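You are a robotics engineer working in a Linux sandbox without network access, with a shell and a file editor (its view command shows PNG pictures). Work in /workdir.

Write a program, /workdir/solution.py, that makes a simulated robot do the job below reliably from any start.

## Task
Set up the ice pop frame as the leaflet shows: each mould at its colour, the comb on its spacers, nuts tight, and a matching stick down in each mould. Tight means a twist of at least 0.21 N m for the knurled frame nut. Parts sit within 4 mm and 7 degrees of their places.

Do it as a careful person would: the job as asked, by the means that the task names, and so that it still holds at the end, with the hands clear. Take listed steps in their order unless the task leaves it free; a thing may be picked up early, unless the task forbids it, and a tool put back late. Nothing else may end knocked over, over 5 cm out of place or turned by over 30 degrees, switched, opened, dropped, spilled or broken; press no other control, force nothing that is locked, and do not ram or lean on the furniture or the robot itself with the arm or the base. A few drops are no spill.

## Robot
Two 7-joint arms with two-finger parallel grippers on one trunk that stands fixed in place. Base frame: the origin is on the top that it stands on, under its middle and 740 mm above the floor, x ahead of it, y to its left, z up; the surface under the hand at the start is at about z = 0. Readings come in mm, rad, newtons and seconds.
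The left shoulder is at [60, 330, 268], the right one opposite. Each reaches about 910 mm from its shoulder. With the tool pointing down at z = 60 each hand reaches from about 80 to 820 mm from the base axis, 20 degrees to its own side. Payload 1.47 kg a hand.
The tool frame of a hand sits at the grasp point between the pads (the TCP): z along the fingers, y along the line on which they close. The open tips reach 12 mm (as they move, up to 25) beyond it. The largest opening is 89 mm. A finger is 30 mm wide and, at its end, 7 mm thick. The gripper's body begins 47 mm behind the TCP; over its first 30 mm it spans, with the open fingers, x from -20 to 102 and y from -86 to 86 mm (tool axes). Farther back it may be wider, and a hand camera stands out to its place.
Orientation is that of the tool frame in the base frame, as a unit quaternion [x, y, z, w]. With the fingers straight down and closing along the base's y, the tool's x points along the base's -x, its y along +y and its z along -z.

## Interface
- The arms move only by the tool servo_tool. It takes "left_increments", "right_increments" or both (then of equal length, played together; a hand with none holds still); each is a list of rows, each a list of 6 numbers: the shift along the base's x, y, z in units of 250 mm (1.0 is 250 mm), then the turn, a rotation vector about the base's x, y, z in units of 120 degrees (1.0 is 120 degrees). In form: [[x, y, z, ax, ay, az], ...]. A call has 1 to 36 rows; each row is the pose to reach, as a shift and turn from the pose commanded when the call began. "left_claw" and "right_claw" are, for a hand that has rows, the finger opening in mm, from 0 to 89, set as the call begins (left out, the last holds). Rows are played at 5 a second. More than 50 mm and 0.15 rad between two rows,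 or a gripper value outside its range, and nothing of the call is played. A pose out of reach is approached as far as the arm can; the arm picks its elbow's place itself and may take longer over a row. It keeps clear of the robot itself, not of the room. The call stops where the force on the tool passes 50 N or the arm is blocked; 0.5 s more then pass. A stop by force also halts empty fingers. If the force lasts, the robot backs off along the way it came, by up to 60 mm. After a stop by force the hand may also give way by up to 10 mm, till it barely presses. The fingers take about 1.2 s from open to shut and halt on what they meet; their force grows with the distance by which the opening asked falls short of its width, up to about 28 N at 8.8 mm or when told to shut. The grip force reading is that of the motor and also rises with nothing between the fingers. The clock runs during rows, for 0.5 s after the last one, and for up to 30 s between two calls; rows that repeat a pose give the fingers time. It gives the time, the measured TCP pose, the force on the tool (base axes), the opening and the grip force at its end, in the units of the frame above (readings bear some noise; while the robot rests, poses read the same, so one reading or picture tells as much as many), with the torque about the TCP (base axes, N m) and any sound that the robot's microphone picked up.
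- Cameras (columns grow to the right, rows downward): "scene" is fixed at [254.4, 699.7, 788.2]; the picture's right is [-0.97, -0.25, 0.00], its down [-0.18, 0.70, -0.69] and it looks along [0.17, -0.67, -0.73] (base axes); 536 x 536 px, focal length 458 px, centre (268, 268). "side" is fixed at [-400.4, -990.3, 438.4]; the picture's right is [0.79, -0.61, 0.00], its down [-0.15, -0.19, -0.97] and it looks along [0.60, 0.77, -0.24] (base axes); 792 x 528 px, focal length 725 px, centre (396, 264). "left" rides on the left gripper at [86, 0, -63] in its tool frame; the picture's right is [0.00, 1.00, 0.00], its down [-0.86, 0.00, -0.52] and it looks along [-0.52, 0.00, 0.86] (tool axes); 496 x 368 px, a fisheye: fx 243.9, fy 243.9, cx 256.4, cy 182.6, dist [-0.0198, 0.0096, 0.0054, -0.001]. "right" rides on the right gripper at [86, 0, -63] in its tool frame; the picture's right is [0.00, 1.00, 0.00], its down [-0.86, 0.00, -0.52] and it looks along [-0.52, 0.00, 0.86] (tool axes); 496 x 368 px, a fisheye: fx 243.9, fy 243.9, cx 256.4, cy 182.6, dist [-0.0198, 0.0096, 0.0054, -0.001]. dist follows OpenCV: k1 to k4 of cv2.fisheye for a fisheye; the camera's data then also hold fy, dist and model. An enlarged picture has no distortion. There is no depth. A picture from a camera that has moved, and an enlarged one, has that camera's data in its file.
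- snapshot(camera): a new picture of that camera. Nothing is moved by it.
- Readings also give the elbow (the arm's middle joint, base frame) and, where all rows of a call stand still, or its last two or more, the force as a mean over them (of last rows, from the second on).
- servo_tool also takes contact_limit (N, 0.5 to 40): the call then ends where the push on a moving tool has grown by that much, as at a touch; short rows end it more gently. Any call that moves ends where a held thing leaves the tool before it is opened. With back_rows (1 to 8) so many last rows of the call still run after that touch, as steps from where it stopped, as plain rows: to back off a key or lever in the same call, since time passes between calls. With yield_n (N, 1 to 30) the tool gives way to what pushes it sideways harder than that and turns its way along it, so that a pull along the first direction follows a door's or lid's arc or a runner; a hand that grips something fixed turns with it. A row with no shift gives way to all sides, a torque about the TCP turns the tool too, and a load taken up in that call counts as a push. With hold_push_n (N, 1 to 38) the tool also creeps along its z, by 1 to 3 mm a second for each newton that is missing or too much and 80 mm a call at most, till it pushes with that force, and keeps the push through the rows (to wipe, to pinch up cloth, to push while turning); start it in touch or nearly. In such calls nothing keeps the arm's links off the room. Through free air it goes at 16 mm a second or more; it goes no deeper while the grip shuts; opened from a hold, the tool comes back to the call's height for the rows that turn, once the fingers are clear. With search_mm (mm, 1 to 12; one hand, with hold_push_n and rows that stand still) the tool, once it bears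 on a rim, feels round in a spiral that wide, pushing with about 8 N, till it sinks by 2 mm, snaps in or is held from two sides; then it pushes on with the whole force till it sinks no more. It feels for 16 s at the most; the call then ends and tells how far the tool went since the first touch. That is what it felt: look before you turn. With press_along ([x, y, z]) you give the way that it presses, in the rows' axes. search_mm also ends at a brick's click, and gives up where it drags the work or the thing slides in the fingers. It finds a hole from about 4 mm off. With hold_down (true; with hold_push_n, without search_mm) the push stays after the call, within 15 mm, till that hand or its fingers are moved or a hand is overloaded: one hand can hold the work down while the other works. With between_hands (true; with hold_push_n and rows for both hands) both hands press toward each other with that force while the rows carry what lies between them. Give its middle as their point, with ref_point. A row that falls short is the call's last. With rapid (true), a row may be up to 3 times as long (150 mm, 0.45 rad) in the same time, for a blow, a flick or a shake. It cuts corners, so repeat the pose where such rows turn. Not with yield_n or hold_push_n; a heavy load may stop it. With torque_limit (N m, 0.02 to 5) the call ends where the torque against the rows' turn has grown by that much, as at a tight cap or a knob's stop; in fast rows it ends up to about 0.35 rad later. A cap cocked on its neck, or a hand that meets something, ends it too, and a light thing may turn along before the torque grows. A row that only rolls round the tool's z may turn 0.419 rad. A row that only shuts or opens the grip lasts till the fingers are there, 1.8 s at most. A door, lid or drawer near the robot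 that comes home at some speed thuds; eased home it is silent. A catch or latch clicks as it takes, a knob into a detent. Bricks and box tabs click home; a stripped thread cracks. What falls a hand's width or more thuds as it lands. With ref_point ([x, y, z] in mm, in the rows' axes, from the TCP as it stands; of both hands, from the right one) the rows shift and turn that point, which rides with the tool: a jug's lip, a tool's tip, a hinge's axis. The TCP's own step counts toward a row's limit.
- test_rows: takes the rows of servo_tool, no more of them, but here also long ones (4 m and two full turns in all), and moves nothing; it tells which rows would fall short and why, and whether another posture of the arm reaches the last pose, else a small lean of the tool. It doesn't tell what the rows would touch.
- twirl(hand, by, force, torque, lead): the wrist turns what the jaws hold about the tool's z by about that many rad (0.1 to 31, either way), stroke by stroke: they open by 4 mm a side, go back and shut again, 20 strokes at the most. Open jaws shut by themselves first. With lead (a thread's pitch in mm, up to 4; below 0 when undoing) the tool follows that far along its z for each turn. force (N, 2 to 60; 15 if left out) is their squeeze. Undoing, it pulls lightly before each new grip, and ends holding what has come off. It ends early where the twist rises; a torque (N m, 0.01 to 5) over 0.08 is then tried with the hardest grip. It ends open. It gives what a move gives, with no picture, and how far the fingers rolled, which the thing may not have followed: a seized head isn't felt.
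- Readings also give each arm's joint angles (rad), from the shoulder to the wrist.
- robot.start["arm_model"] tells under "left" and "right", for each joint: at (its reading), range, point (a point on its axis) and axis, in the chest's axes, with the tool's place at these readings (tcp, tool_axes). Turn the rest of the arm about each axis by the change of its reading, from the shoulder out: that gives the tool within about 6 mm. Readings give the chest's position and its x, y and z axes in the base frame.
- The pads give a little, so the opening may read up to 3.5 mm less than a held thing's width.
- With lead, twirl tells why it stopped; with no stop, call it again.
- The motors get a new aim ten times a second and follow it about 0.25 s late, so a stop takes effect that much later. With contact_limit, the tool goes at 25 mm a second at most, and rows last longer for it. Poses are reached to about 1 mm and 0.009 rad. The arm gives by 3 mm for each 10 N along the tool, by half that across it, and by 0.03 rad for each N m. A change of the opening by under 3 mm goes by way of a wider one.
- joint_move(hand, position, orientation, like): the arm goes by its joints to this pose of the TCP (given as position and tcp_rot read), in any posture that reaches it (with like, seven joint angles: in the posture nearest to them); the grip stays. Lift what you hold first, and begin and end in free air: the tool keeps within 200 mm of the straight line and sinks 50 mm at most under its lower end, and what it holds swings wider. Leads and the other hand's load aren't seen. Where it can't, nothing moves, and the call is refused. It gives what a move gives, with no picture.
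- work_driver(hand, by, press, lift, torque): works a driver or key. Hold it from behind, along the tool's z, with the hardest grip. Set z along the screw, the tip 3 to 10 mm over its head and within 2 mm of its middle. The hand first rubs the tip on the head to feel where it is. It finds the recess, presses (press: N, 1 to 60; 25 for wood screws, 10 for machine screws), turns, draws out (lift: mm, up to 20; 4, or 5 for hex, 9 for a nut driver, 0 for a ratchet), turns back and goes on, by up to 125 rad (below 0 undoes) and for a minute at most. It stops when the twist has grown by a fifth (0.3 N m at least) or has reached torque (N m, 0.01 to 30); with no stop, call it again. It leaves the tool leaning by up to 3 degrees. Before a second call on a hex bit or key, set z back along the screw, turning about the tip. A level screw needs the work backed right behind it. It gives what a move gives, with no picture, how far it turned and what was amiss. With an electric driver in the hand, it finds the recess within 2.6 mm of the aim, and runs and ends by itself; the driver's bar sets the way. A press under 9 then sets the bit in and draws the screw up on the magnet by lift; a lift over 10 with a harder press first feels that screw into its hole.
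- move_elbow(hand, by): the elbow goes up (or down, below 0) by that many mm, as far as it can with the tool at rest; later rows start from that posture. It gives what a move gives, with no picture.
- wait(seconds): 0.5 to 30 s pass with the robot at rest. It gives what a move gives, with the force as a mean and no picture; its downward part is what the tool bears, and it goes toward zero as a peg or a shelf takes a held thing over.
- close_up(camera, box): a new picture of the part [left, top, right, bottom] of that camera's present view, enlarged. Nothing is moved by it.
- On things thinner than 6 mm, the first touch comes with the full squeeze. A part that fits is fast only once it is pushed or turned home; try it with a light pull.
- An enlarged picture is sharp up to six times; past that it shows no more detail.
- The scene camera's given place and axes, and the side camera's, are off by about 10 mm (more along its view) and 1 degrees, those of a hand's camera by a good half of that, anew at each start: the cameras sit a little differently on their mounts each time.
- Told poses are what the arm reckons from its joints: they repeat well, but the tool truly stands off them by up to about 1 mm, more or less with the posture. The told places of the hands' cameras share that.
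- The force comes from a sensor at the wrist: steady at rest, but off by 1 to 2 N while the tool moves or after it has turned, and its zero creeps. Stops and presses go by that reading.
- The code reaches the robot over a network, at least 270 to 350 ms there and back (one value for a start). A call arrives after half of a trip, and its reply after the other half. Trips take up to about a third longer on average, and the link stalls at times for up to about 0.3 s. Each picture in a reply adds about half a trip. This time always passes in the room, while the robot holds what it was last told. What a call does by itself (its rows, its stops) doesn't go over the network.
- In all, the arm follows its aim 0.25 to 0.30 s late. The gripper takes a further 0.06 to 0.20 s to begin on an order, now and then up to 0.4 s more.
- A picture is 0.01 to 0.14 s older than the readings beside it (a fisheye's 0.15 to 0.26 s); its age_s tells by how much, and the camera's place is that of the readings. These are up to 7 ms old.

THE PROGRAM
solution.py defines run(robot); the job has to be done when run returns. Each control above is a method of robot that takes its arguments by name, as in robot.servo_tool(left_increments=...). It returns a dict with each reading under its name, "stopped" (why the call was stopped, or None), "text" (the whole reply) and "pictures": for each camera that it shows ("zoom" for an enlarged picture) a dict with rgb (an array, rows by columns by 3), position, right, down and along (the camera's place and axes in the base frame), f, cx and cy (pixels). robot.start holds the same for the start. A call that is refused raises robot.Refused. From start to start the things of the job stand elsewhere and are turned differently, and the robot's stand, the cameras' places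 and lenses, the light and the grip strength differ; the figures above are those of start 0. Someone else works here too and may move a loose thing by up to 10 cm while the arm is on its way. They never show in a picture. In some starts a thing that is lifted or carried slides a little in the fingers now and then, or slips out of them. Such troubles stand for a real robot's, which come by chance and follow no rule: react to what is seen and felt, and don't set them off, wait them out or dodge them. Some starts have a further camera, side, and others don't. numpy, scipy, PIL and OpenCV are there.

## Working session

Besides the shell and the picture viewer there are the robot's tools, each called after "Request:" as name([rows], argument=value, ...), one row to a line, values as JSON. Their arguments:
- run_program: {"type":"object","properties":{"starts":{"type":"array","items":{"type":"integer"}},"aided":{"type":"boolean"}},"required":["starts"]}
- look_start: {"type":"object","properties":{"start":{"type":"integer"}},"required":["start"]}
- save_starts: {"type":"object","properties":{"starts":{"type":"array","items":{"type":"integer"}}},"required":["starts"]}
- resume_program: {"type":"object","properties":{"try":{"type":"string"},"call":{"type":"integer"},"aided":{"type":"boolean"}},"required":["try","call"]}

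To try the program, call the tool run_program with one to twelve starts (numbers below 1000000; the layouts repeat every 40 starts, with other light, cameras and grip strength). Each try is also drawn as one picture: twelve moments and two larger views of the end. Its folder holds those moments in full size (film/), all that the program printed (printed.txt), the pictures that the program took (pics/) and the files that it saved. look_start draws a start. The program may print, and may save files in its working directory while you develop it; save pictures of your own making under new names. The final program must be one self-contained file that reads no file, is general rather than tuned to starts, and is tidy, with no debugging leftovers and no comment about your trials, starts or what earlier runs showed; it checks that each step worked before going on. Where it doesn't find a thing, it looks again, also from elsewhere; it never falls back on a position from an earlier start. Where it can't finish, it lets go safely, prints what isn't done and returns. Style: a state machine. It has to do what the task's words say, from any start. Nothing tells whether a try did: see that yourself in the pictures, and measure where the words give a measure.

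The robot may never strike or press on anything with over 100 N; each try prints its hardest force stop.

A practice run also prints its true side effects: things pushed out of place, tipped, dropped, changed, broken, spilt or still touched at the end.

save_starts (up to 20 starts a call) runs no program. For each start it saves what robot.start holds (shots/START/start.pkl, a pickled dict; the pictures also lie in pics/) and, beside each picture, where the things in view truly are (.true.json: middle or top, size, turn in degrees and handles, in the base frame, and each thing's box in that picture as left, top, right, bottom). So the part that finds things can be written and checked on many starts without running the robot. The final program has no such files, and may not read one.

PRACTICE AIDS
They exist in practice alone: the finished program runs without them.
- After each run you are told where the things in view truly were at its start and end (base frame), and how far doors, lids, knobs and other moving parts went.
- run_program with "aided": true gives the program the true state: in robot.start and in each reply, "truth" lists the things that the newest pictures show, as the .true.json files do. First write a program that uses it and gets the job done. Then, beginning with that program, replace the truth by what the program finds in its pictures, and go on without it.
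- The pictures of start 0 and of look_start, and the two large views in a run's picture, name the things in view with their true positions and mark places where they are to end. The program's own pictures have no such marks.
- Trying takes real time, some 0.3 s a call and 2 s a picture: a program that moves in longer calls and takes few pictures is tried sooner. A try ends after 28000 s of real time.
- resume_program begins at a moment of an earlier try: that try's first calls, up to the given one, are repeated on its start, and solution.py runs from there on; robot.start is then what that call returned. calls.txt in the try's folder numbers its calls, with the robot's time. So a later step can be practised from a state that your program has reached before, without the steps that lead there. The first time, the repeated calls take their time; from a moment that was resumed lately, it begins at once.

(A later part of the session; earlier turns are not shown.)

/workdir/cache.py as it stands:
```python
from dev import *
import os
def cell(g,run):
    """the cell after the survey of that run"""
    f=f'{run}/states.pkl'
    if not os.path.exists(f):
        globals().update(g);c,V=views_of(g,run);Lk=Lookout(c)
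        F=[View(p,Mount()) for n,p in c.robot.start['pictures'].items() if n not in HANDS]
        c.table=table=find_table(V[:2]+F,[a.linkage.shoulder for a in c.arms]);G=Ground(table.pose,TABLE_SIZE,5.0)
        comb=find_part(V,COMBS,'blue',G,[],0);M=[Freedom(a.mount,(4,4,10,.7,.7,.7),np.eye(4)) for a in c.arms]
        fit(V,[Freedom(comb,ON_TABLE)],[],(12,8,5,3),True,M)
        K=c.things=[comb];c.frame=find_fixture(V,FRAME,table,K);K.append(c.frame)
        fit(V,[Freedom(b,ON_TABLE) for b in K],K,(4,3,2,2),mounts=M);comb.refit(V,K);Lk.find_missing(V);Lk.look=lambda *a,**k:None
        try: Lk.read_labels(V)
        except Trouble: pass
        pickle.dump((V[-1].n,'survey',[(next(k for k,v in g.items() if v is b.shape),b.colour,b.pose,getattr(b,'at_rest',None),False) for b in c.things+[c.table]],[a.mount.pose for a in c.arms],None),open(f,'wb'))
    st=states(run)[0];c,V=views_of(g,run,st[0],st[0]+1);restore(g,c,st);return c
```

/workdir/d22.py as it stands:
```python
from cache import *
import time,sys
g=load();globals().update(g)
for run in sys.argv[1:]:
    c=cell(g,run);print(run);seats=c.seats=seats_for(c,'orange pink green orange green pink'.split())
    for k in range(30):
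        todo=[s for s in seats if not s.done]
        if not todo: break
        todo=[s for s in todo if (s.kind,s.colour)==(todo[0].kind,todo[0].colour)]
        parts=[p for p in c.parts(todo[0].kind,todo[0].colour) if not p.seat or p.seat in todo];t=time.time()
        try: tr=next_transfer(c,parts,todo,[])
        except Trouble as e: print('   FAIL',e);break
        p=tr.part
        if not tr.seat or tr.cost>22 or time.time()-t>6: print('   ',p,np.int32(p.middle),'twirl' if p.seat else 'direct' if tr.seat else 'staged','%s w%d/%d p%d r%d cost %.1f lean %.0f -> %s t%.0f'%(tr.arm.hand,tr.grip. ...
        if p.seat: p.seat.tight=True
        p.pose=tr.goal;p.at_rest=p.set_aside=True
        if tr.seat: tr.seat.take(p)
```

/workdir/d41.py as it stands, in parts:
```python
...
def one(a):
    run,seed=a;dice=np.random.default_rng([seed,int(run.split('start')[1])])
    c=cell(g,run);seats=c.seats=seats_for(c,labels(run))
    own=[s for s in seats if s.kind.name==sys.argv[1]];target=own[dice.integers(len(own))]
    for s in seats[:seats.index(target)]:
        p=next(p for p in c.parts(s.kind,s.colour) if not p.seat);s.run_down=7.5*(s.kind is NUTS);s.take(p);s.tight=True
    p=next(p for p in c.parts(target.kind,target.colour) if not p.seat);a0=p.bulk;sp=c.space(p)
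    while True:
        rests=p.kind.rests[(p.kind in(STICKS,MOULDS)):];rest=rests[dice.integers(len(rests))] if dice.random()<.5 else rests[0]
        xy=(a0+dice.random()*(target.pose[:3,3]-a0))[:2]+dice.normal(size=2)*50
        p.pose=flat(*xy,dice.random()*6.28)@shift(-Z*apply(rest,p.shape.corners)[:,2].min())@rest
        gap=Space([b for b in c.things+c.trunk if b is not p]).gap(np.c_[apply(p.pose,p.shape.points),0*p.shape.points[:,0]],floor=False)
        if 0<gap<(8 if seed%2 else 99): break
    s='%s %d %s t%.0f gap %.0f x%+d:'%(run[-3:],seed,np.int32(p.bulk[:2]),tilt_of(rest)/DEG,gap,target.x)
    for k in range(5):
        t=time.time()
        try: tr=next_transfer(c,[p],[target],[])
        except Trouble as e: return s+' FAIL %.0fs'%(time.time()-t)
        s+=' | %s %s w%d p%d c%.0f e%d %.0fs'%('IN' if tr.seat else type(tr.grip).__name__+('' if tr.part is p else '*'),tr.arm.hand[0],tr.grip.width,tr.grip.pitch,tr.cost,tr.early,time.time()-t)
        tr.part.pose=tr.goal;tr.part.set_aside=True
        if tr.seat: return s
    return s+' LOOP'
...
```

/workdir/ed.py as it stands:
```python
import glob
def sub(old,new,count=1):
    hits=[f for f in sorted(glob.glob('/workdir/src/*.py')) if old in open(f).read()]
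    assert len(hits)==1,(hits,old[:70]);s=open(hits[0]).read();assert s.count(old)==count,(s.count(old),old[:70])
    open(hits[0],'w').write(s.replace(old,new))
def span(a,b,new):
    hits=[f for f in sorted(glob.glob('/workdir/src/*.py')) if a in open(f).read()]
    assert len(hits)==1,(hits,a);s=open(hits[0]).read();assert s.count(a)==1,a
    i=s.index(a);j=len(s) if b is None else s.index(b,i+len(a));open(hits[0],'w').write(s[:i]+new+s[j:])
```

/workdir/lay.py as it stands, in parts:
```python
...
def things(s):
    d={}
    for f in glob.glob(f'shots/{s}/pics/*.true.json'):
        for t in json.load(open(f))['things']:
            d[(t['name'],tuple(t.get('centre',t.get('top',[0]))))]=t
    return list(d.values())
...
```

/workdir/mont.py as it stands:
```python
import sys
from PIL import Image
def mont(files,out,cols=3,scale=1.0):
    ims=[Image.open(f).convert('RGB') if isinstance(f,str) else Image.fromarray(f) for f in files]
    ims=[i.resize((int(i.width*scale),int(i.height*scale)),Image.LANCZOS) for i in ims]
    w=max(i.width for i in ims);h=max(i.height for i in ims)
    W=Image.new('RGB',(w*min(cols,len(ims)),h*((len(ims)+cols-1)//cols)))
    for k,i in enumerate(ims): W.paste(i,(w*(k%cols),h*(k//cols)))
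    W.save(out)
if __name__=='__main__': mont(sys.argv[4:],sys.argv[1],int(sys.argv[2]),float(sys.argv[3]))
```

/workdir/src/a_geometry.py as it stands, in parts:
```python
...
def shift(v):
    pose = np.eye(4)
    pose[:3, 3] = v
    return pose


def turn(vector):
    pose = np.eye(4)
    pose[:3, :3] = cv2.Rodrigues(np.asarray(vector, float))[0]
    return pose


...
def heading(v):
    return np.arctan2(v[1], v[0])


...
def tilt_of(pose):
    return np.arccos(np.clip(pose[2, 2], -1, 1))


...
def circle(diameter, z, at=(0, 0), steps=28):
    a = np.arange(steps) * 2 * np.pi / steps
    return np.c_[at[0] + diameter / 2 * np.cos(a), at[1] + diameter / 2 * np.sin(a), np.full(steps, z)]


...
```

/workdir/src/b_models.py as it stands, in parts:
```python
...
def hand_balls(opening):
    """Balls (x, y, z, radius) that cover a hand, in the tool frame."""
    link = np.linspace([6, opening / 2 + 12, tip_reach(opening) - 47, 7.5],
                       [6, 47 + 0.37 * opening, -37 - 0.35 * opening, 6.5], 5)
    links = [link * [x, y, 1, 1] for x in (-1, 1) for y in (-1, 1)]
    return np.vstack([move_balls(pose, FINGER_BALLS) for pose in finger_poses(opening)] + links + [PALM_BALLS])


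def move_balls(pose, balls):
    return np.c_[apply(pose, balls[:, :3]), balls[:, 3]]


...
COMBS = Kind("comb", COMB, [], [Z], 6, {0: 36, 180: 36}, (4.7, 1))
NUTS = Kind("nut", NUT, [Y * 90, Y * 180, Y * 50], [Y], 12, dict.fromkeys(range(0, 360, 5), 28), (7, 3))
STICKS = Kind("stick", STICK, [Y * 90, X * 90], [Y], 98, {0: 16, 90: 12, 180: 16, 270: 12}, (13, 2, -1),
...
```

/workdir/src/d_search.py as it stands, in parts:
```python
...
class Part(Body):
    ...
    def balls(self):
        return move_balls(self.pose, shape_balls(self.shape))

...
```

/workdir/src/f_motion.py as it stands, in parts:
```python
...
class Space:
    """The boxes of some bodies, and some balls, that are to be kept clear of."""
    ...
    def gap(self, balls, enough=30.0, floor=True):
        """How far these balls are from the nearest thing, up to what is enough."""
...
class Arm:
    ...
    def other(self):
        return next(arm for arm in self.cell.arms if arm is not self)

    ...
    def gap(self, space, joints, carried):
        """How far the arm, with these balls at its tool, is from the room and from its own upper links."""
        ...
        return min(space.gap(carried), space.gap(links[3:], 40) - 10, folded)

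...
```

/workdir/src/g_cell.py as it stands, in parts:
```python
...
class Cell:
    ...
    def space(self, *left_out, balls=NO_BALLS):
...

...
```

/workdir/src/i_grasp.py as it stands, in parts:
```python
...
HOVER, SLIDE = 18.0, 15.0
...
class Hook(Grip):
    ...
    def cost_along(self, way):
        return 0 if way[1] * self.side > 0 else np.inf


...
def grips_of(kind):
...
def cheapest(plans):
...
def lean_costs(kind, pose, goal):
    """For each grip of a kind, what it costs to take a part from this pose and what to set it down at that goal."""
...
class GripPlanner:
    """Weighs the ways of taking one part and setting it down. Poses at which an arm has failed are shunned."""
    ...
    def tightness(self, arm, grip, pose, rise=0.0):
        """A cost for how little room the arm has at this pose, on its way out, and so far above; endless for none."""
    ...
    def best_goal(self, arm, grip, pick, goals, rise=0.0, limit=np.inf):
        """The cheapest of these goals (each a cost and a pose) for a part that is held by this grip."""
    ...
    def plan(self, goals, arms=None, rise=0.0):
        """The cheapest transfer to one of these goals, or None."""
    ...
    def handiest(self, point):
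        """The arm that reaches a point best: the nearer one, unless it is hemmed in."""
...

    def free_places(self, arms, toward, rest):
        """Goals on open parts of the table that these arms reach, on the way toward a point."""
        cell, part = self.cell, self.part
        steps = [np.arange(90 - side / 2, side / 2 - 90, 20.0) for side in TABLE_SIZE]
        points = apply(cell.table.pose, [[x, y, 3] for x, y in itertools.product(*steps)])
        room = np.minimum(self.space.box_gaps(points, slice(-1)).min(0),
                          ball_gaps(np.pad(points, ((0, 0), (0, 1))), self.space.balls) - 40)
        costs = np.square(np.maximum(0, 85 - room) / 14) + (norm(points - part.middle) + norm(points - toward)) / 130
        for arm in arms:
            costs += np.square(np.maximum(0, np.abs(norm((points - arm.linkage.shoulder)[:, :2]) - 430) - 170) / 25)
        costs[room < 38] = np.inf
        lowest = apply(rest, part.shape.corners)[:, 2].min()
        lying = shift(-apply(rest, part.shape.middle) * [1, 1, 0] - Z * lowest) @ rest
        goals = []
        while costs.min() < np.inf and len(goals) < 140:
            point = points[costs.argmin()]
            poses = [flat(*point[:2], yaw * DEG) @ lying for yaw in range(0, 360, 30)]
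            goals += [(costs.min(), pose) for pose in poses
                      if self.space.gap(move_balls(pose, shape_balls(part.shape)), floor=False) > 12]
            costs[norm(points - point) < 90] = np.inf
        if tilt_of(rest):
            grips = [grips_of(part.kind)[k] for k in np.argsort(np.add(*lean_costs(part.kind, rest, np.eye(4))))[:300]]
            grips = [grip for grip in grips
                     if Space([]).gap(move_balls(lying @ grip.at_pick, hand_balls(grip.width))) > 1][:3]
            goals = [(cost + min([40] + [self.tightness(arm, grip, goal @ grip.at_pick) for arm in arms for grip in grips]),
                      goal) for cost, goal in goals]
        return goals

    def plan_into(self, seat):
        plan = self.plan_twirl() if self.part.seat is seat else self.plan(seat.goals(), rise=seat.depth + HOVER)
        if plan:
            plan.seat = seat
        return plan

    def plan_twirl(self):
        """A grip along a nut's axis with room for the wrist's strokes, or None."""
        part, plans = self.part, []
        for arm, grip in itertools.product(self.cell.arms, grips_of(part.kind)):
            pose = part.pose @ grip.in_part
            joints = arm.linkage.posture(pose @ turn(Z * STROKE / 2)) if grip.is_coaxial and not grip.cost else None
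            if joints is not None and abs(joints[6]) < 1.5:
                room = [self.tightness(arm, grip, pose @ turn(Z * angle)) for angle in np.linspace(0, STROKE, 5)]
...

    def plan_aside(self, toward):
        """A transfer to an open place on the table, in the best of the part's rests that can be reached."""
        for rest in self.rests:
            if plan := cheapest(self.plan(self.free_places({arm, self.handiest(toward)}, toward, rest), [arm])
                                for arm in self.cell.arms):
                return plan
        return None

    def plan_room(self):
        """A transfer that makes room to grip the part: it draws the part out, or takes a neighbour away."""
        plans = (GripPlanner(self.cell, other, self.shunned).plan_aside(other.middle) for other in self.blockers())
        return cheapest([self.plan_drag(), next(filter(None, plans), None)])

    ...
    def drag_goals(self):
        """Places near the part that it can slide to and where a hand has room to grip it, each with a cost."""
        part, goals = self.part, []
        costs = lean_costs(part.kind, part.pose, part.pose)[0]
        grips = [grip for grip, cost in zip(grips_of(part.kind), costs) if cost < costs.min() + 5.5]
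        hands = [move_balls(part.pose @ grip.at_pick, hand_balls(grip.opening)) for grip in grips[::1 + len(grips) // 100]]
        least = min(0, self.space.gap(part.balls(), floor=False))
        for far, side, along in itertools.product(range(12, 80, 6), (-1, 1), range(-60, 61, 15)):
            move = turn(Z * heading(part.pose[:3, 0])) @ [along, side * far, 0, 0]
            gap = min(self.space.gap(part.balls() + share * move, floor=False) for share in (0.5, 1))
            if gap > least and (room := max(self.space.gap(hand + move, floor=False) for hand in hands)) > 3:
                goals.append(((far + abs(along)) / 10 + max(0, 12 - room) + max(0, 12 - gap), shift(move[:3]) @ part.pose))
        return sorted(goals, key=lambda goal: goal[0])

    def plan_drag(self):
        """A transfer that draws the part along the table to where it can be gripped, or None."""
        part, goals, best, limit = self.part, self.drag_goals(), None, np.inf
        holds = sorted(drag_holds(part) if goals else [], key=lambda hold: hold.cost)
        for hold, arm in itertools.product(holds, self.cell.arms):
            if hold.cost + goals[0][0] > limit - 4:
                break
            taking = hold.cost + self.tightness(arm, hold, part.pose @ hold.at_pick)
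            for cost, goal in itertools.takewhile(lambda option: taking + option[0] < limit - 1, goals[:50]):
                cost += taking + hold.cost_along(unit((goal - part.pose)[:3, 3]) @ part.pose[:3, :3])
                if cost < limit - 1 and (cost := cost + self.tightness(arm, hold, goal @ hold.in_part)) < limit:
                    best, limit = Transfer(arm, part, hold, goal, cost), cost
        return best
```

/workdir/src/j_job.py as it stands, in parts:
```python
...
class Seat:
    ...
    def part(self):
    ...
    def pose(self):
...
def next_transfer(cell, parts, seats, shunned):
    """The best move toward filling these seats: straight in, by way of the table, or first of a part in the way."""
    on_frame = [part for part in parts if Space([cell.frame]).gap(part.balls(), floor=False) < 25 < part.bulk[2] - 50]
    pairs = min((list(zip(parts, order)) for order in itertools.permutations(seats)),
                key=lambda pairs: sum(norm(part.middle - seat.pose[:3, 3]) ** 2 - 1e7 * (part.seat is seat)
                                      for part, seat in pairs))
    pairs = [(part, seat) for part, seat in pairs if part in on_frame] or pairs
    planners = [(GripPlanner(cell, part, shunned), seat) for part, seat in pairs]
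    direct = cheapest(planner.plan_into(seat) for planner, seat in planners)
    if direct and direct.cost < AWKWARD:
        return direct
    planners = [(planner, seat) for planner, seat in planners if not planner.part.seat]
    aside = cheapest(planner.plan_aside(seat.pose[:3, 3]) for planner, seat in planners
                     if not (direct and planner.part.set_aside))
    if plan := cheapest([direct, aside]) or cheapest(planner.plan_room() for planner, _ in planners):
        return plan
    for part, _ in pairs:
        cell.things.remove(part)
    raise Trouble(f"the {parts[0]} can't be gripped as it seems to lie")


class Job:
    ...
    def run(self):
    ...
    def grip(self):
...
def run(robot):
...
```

```bash
cd /workdir && python3 - <<'E'
s=open('d41.py').read()
s=s.replace("except Trouble as e: return s+' FAIL %.0fs'%(time.time()-t)","except Trouble as e:\n            from top import top\n            c.things.append(p);cv2.imwrite('v/f_%s_%d.png'%(run[-2:],seed),top(g,c,(),p.bulk,450,380)[...,::-1]);return s+' FAIL %.0fs goals %d'%(time.time()-t,len(GripPlanner(c,p,[]).drag_goals()))")
open('d41.py','w').write(s)
from ed import *
sub('''    def free_places(self, arms, toward, rest):
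        """Goals on open parts of the table that these arms reach, on the way toward a point."""
''','''    def free_places(self, arms, toward, rest):
        """Goals on open parts of the table that these arms reach, on the way toward a point."""
''')
span('''        if tilt_of(rest):
            grips = [grips_of''','''    def plan_into''','''        return goals

    def with_next_step(self, goals, seat):
        """These goals for a lying part, each with the added cost of taking it from there into its seat."""
        grips, lying, ways = grips_of(self.part.kind), goals[0][1], []
        now, later = lean_costs(self.part.kind, lying, seat.pose)
        for k, arm in itertools.product(np.argsort(now + later)[:np.sum(now + later < np.inf)], self.cell.arms):
            if len(ways) < 8 and Space([]).gap(move_balls(lying @ grips[k].at_pick, hand_balls(grips[k].width))) > 1:
                cost = now[k] + self.best_goal(arm, grips[k], arm.pose, seat.goals(), seat.depth + HOVER)[0]
                ways += [(cost, arm, grips[k])] * int(cost < np.inf)
        least = min([cost for cost, _, _ in ways], default=0)
        return [(cost + min([45] + [more - least + self.tightness(arm, grip, goal @ grip.at_pick) for more, arm, grip in ways]),
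                 goal) for cost, goal in goals]

''')
span('''    def plan_aside(self, toward):''','''    def plan_room''','''    def plan_aside(self, seat=None):
        """A transfer to an open place on the table, on the way to a seat, in the best rest that can be reached."""
        toward = seat.pose[:3, 3] if seat else self.part.middle
        for rest in self.rests:
            plans = []
            for arm in self.cell.arms:
                goals = self.free_places({arm, self.handiest(toward)}, toward, rest)
                plans.append(self.plan(self.with_next_step(goals, seat) if goals and seat and tilt_of(rest) else goals, [arm]))
            if any(plans):
                return cheapest(plans)
        return None

''')
sub("planner.plan_aside(seat.pose[:3, 3])","planner.plan_aside(seat)")
sub(".plan_aside(other.middle)",".plan_aside()")
E
rm -f v/f_*; time timeout 560 python3 d41.py stick 8 runs/025_start{60,51,64,63,57,41} | grep -v "[0-9]: | IN"; python3 mont.py v/a.png 4 1 v/f_*
```

```text
t60 7 [335 -87] t90 gap 5 x+24: | Grip r w16 p140 c49 e0 2s | IN r w16 p50 c33 e0 0s
t51 5 [285  17] t90 gap 4 x+72: | Press l w89 p4 c30 e0 7s | IN r w16 p50 c41 e0 0s
t51 6 [ 279 -208] t90 gap 6 x+24: | Press l w89 p4 c27 e0 6s | IN l w16 p70 c50 e15 0s
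t64 0 [ 352 -187] t90 gap 15 x-72: | Grip r w12 p-100 c21 e0 4s | IN r w12 p-70 c24 e0 0s
t64 1 [ 200 -128] t90 gap 3 x+72: | Grip l w16 p-100 c13 e0 2s | IN l w16 p-30 c34 e0 0s
t64 2 [ 264 -253] t90 gap 11 x-120: | Grip l w16 p90 c9 e0 2s | IN r w16 p70 c28 e0 0s
t64 3 [ 228 -170] t90 gap 3 x+120: | Press l w89 p4 c30 e0 6s | IN l w16 p50 c34 e0 0s
t64 4 [ 208 -242] t90 gap 20 x-24: | Grip l w16 p-90 c14 e0 2s | IN l w16 p-30 c35 e0 0s
t64 6 [414 -82] t90 gap 6 x-24: | Grip l w16 p-90 c9 e0 2s | IN l w16 p-30 c35 e0 0s
t64 7 [ 313 -308] t90 gap 4 x-72: | Press r w89 p4 c31 e0 5s | IN r w16 p50 c36 e0 0s
t63 1 [ 450 -143] t90 gap 3 x-24: | Press r w89 p4 c31 e0 6s | Grip r w16 p-90 c9 e0 2s | IN r w16 p50 c40 e0 0s
t63 3 [ 449 -239] t90 gap 3 x-24: | Grip r w12 p-90 c11 e0 5s | IN r w12 p70 c23 e0 0s
t63 4 [438  22] t90 gap 6 x+24: FAIL 5s goals 0
t63 5 [ 322 -157] t90 gap 5 x+24: | Press l w89 p4 c34 e0 7s | IN l w12 p70 c27 e0 0s
t63 6 [ 447 -240] t90 gap 14 x-72: | Grip r w16 p-90 c17 e0 2s | IN r w16 p50 c35 e0 0s
t63 7 [ 527 -218] t90 gap 5 x+72: | Press r w89 p-4 c29 e0 6s | Grip r w16 p90 c8 e0 2s | IN r w16 p-30 c39 e0 0s
t57 1 [ 363 -229] t90 gap 2 x+24: | Press l w89 p4 c33 e0 6s | IN r w16 p50 c34 e0 0s
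t57 2 [ 360 -300] t90 gap 10 x+120: | Press r w89 p-4 c28 e0 6s | IN r w16 p70 c29 e0 0s
t57 3 [457 180] t90 gap 7 x-72: FAIL 5s goals 0
t57 7 [353 -67] t90 gap 1 x-24: | Press l w89 p4 c37 e0 7s | IN l w16 p50 c41 e0 0s
t41 0 [ 244 -260] t90 gap 7 x-72: | Grip l w16 p-90 c10 e0 2s | IN l w16 p50 c35 e0 0s
t41 2 [ 442 -164] t90 gap 3 x+120: FAIL 6s goals 0
real	0m57.931s
user	1m54.048s
sys	0m0.276s
```

View /workdir/v/a.png

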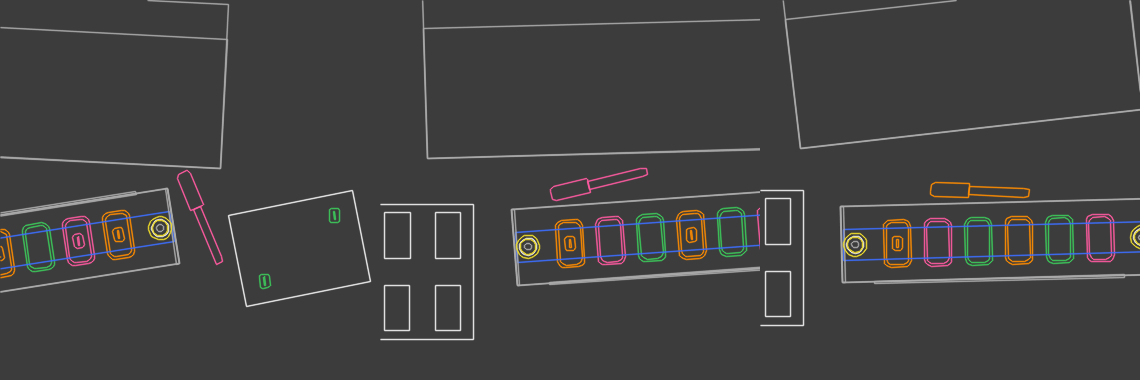

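```bash
cd /workdir && python3 - <<'E'
from ed import *
span("        part, goals = self.part, []\n        costs = lean_costs","    def plan_drag",'''        part, goals = self.part, []
        costs = lean_costs(part.kind, part.pose, part.pose)[0]
        grips = [(cost, grip) for cost, grip in zip(costs - costs.min(), grips_of(part.kind))
                 if cost < 14 and grip.opening < grip.width + 10]
        hands = [(cost - 5, move_balls(part.pose @ grip.at_pick, hand_balls(grip.opening)))
                 for cost, grip in grips[::1 + 2 * (len(grips) // 150)]]
        least = min(0, self.space.gap(part.balls(), floor=False) - 1)
        for way in circle(2, 0, steps=24) @ turn(Z * heading(part.pose[:3, 0]))[:, :3].T:
            for far in (12, 18, 24, 32, 42, 54, 70, 90, 120, 150, 180):
                gap = self.space.gap(part.balls() + far * way, floor=False)
                if gap < least:
                    break
                room = max(self.space.gap(hand + far * way, floor=False) - cost / 2 for cost, hand in hands)
                if room > 2:
                    goals.append((far / 10 + max(0, 12 - room) + max(0, 12 - gap), shift(far * way[:3]) @ part.pose))
        return sorted(goals, key=lambda goal: goal[0])

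''')
sub("return 0 if way[1] * self.side > 0 else np.inf","return 3 * abs(way[0]) if way[1] * self.side > 0.2 else np.inf")
E
rm -f v/f_*; time timeout 560 python3 d41.py stick 8 runs/025_start{63,57,41} | grep -v "[0-9]: | IN" | grep -v "[0-9]: | Grip";  timeout 400 python3 d41.py nut 4 runs/025_start{63,57,41,51} ; timeout 200 python3 d41.py spacer 4 runs/025_start{63,57,41} 
```

```text
t63 1 [ 450 -143] t90 gap 3 x-24: | Press r w89 p4 c29 e0 5s | Grip r w16 p-90 c9 e0 2s | IN r w16 p50 c40 e0 0s
t63 4 [438  22] t90 gap 6 x+24: FAIL 7s goals 1
t63 5 [ 322 -157] t90 gap 5 x+24: | Press l w89 p4 c30 e0 6s | IN r w12 p-60 c28 e0 0s
t63 7 [ 527 -218] t90 gap 5 x+72: | Press r w89 p-4 c26 e0 5s | IN r w16 p70 c41 e15 0s
t57 1 [ 363 -229] t90 gap 2 x+24: | Press l w89 p4 c33 e0 6s | IN r w16 p50 c34 e0 0s
t57 2 [ 360 -300] t90 gap 10 x+120: | Press r w89 p-4 c27 e0 5s | IN r w16 p50 c34 e0 0s
t57 3 [457 180] t90 gap 7 x-72: FAIL 6s goals 1
t57 7 [353 -67] t90 gap 1 x-24: | Press l w89 p4 c36 e0 7s | IN l w16 p50 c41 e0 0s
t41 2 [ 442 -164] t90 gap 3 x+120: | Press l w30 p4 c42 e0 5s | Grip l w16 p-100 c12 e0 3s | IN l w16 p-70 c30 e0 0s
t63 0 [113 225] t0 gap 23 x-170: | IN r w28 p-20 c7 e0 0s
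t63 1 [ 314 -128] t0 gap 6 x+170: | IN r w28 p-10 c10 e0 1s
t63 2 [204 160] t180 gap 30 x-170: | Grip r w28 p-180 c52 e0 7s | Grip r w28 p-180 c51 e0 8s | Grip r w28 p-180 c51 e0 8s | Grip r w28 p-180 c51 e0 8s | Grip r w28 p-180 c51 e0 9s LOOP
t63 3 [ 330 -231] t90 gap 1 x+170: | Grip r w28 p100 c29 e0 5s | IN r w28 p60 c16 e0 0s
t57 0 [ 354 -179] t0 gap 0 x+170: | IN r w28 p-20 c7 e0 0s
t57 1 [342 276] t0 gap 6 x-170: | IN r w28 p0 c1 e0 0s
t57 2 [ 231 -209] t0 gap 30 x+170: | IN l w28 p0 c2 e0 0s
t57 3 [421 280] t0 gap 1 x-170: | IN r w28 p0 c5 e0 0s
t41 0 [330 -96] t0 gap 2 x-170: | IN l w28 p-10 c17 e0 1s
t41 1 [292 116] t180 gap 7 x+170: | Grip l w28 p170 c58 e0 4s | Grip r w28 p-180 c52 e0 6s | Grip r w28 p-180 c52 e0 6s | Grip r w28 p-180 c52 e0 6s | Grip r w28 p-180 c52 e0 6s LOOP
t41 2 [202 150] t0 gap 30 x+170: | IN r w28 p0 c2 e0 0s
t41 3 [103 256] t0 gap 7 x+170: FAIL 24s goals 113
t51 0 [231 117] t0 gap 30 x+170: | IN r w28 p0 c1 e0 0s
t51 1 [284 149] t180 gap 4 x+170: | Grip r w28 p170 c63 e0 5s | Grip r w28 p-180 c52 e0 7s | Grip r w28 p-180 c52 e0 8s | Grip r w28 p-180 c52 e0 8s | Grip r w28 p-180 c52 e0 8s LOOP
t51 2 [ 116 -141] t0 gap 30 x-170: | IN l w28 p0 c3 e0 0s
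t51 3 [286 -65] t180 gap 2 x+170: | Press l w89 p4 c26 e0 26s | Grip r w28 p-180 c51 e0 6s | Grip r w28 p-180 c51 e0 9s | Grip r w28 p-180 c51 e0 9s | Grip r w28 p-180 c51 e0 9s LOOP
t63 0 [ 214 -188] t0 gap 30 x-170: | IN r w20 p-10 c3 e0 1s
t63 1 [306 -73] t0 gap 2 x+170: | IN r w20 p0 c27 e0 2s
t63 2 [ 319 -204] t90 gap 2 x-170: | Press l w89 p-4 c34 e0 7s | IN l w20 p-20 c40 e0 1s
t63 3 [239 -96] t90 gap 6 x+170: | Grip r w20 p110 c15 e0 4s | IN r w20 p-20 c35 e0 1s
t57 0 [332 134] t0 gap 8 x+170: | IN l w20 p0 c15 e0 1s
t57 1 [342   7] t0 gap 7 x-170: | IN l w20 p0 c15 e0 1s
t57 2 [246 173] t0 gap 30 x+170: | IN r w20 p0 c1 e0 0s
t57 3 [ 350 -110] t0 gap 7 x-170: | IN r w20 p0 c15 e0 1s
t41 0 [ 335 -133] t0 gap 7 x-170: | IN l w20 p0 c15 e0 1s
t41 1 [124 192] t0 gap 7 x+170: | IN r w20 p10 c9 e0 0s
t41 2 [227 169] t0 gap 4 x+170: | IN r w20 p20 c10 e0 1s
t41 3 [220  79] t0 gap 8 x+170: | IN r w20 p0 c6 e0 0s
real	0m38.200s
user	1m10.354s
sys	0m0.182s
```

```bash
cd /workdir && timeout 300 python3 d41.py mould 8 runs/025_start{63,57,41,51}| grep -v "[0-9]: | IN"; ls -d runs/0[12][0-9]_start{5,7,11,16,19,23,24,29,31,33,37,45,47,56,73,77} 2>/dev/null | tr '\n' ' '
```

```text
t63 0 [596 304] t85 gap 30 x-120: | Grip l w22 p80 c14 e0 2s | IN l w32 p-20 c23 e0 0s
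t63 1 [275 113] t85 gap 6 x-24: | Grip r w22 p90 c13 e0 2s | IN r w32 p-10 c33 e0 0s
t63 2 [286 143] t85 gap 9 x-72: | Grip r w56 p60 c18 e0 0s | IN r w56 p0 c1 e0 0s
t63 3 [477  38] t180 gap 4 x-24: | Grip r w22 p150 c40 e0 3s | IN r w32 p-10 c36 e0 0s
t63 4 [289 151] t85 gap 0 x+24: | Grip r w56 p90 c11 e0 1s | IN r w56 p-20 c21 e0 0s
t63 5 [310 -47] t85 gap 2 x+24: | Grip l w84 p60 c73 e0 3s | IN l w56 p-20 c46 e0 0s
t63 6 [264 158] t85 gap 6 x-72: | Grip l w46 p-80 c15 e0 1s | IN l w56 p-20 c21 e0 0s
t63 7 [242 333] t180 gap 8 x+72: | Grip r w46 p130 c33 e0 1s | IN r w56 p-20 c21 e0 0s
t57 1 [451 250] t180 gap 1 x+24: | Grip l w46 p-150 c68 e0 2s | Grip l w46 p130 c39 e0 2s | IN l w56 p-20 c22 e0 0s
t57 2 [572 543] t85 gap 30 x+120: | Grip l w56 p70 c46 e0 0s | IN r w56 p0 c1 e0 0s
t57 3 [306 238] t180 gap 7 x-72: | Grip r w32 p-170 c56 e0 2s | Grip l w46 p130 c49 e0 2s | IN l w56 p-20 c24 e0 0s
t57 4 [314  82] t180 gap 19 x+24: | Grip l w22 p130 c47 e0 3s | IN l w32 p-20 c25 e0 0s
t57 5 [468  41] t85 gap 4 x-24: | Grip l w84 p-160 c35 e0 2s | IN l w32 p-10 c32 e0 0s
t57 6 [215 420] t85 gap 20 x+72: | Grip l w56 p-40 c21 e0 0s | IN r w56 p0 c1 e0 0s
t57 7 [293 274] t180 gap 0 x-24: | Grip l w46 p-120 c31 e0 2s | IN l w56 p-20 c20 e0 0s
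t41 0 [496 496] t180 gap 30 x-72: | Grip l w46 p130 c63 e0 2s | IN r w56 p-20 c21 e0 0s
t41 1 [443 200] t85 gap 1 x+120: | Grip l w46 p-80 c20 e0 1s | IN l w56 p-20 c21 e0 0s
t41 2 [213 229] t85 gap 22 x+120: | Grip r w56 p-40 c19 e0 1s | IN r w56 p0 c2 e0 0s
t41 3 [175 415] t85 gap 3 x-24: | Grip l w46 p-100 c14 e0 1s | IN l w56 p-20 c21 e0 0s
t41 4 [458 172] t85 gap 0 x+24: | Grip l w84 p110 c33 e0 1s | IN l w56 p-20 c21 e0 0s
t41 6 [542 342] t85 gap 30 x+72: | Grip l w32 p70 c21 e0 0s | IN l w56 p0 c2 e0 0s
t41 7 [434 202] t85 gap 5 x+120: | Grip l w32 p-60 c21 e0 0s | IN l w56 p0 c2 e0 0s
t51 0 [435 103] t85 gap 20 x-24: | Grip r w32 p-60 c25 e0 0s | IN r w56 p0 c2 e0 0s
t51 1 [471 214] t85 gap 6 x-24: | Grip l w56 p-70 c27 e0 0s | IN l w56 p0 c1 e0 0s
t51 2 [452 279] t180 gap 0 x+24: | Grip l w22 p130 c29 e0 3s | IN l w32 p-20 c24 e0 0s
t51 3 [419 136] t180 gap 1 x-24: | Grip r w46 p-150 c76 e0 2s | Grip r w22 p-110 c30 e0 3s | IN r w32 p-10 c40 e0 0s
t51 4 [231 498] t85 gap 27 x+24: | Grip l w56 p-40 c19 e0 0s | IN l w56 p0 c2 e0 0s
t51 5 [418  76] t180 gap 4 x+72: | Grip r w22 p-130 c47 e0 2s | IN r w32 p-10 c33 e0 0s
t51 6 [228 299] t85 gap 1 x+24: | Grip r w46 p90 c11 e0 1s | IN r w56 p-20 c20 e0 0s
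t51 7 [295 497] t85 gap 1 x-120: | Grip l w56 p-50 c18 e0 0s | IN l w56 p0 c2 e0 0s
runs/010_start33 runs/012_start16 runs/012_start33 runs/015_start11 runs/015_start33 runs/016_start11 runs/021_start33 runs/022_start45 runs/022_start47 runs/022_start56 runs/024_start77 
```

```bash
cd /workdir && python3 - <<'E'
from ed import *
sub("dict.fromkeys(range(0, 360, 5), 28), (7, 3))","dict.fromkeys(range(0, 360, 5), 28), (7, 3, -1.5))")
sub("[Y * 90, Y * 180, Y * 50]","[Y * 50, Y * 90, Y * 180]")
E
timeout 500 python3 d41.py nut 10 runs/025_start{63,41,51} | grep -v "t0 gap"; python3 d22.py runs/022_start{45,47,56} runs/024_start77 runs/021_start33 runs/016_start11 2>&1 | grep -A1 "comb\|FAIL"
```

```text
t63 2 [196 164] t90 gap 30 x-170: | IN r w28 p70 c22 e0 0s
t63 7 [ 318 -172] t50 gap 4 x+170: | IN r w28 p30 c31 e0 3s
t41 1 [290 125] t90 gap 7 x+170: | Grip l w18 p80 c28 e0 6s | IN l w28 p-30 c8 e0 0s
t41 8 [196 259] t180 gap 30 x+170: | Grip r w28 p170 c56 e0 17s | Grip r w28 p-180 c52 e0 12s | Grip r w28 p-180 c52 e0 12s | Grip r w28 p-180 c52 e0 12s | Grip r w28 p-180 c52 e0 12s LOOP
t41 9 [262 260] t90 gap 7 x+170: | IN r w28 p70 c39 e0 2s
t51 1 [286 111] t90 gap 3 x+170: | Grip r w18 p70 c37 e0 10s | IN r w28 p-60 c16 e0 0s
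t51 3 [285 -56] t90 gap 3 x+170: | Grip l w18 p90 c33 e0 7s | IN r w28 p30 c8 e0 0s
t51 4 [140 -35] t180 gap 30 x-170: | Grip l w28 p150 c42 e0 9s | IN r w28 p-60 c17 e0 0s
t51 8 [270 139] t180 gap 18 x+170: | Grip r w28 p-180 c53 e0 8s | Grip r w28 p-180 c52 e0 18s | Grip l w28 p150 c28 e0 7s | IN l w28 p-60 c17 e0 0s
    blue comb [236 201   6] staged right w40/40 p12 r0 cost 14.6 lean 12 -> [218 218   0] t0 1.2s
    yellow nut [-91  49   9] direct left w28/42 p-30 r0 cost 43.0 lean 30 -> [172  17 121] t0 3.9s
--
    blue comb [250  19   6] staged left w40/40 p22 r0 cost 2.4 lean 22 -> [226  19   0] t0 1.0s
runs/022_start56
--
    blue comb [ 252 -105    6] staged left w40/40 p22 r0 cost 3.2 lean 22 -> [ 220 -108    0] t0 1.2s
runs/024_start77
--
    blue comb [216 -74   6] staged left w40/40 p22 r0 cost 4.0 lean 22 -> [185 -67   0] t0 1.1s
runs/021_start33
--
    blue comb [202 194   5] staged right w40/40 p12 r0 cost 26.7 lean 12 -> [218 263   0] t0 1.2s
runs/016_start11
    blue comb [254  59   6] staged left w40/40 p22 r0 cost 4.2 lean 22 -> [212  60   0] t0 1.1s
```

```bash
cd /workdir && ls && wc -l src/* && cat build.py && ls exp runs | head -120
```

```text
bak
bev.py
build.py
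cache.py
d10.py
d11.py
d12.py
d13.py
d14.py
d15.py
d16.py
d17.py
d18.py
d19.py
d2.py
d20.py
d21.py
d22.py
d23.py
d24.py
d25.py
d26.py
d27.py
d28.py
d29.py
d3.py
d30.py
d31.py
d32.py
d33.py
d34.py
d35.py
d36.py
d37.py
d38.py
d39.py
d4.py
d40.py
d41.py
d5.py
d6.py
d7.py
d8.py
d9.py
dev.py
dims.py
e1.py
e2.py
e3.py
e4.py
e5.py
e6.py
ed.py
exp
fake.py
lay.py
lg.py
mkres.py
mont.py
ov.py
pics
runs
shots
solution.py
src
start0
top.py
tr.sh
tw.py
v
   177 src/a_geometry.py
   160 src/b_models.py
   317 src/c_vision.py
   250 src/d_search.py
    68 src/e_arm.py
   378 src/f_motion.py
    73 src/g_cell.py
   243 src/h_lookout.py
   338 src/i_grasp.py
   341 src/j_job.py
  2345 total
import glob,sys
src=''.join(open(f).read() for f in sorted(glob.glob('/workdir/src/*.py')))
for a in sys.argv[1:]: src+=open(f'/workdir/exp/{a}.py').read()
compile(src,'solution.py','exec');open('/workdir/solution.py','w').write(src);print(len(src.splitlines()),'lines')
exp:
base.py
col.py
dp.py
drop.py
handshape.py
kin.py
logtail.py
mountL0.pkl
mounts0.pkl
probe.py
res.py
survey.py
trace.py
x1.py
x2.py

runs:
003_start0
004_start0
005_start0
006_start0
007_start0
008_start0
008_start21
008_start39
009_start0
010_start12
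010_start33
010_start6
011_start0
012_start15
012_start16
012_start25
012_start3
012_start32
012_start33
013_start0
013_start1
014_start0
015_start0
015_start11
015_start33
016_start11
016_start4
017_start4
018_start4
019_start4
020_start4
021_start0
021_start15
021_start3
021_start33
022_start42
022_start43
022_start45
022_start46
022_start47
022_start50
022_start52
022_start54
022_start56
022_start61
022_start67
022_start72
023_start0
024_start107
024_start112
024_start49
024_start55
024_start59
024_start62
024_start65
024_start76
024_start77
024_start79
024_start83
024_start86
025_start41
025_start44
025_start48
025_start51
025_start53
025_start57
025_start58
025_start60
025_start63
025_start64
025_start66
025_start68
026_start48
027_start60
028_start60
029_start60
030_start60
```

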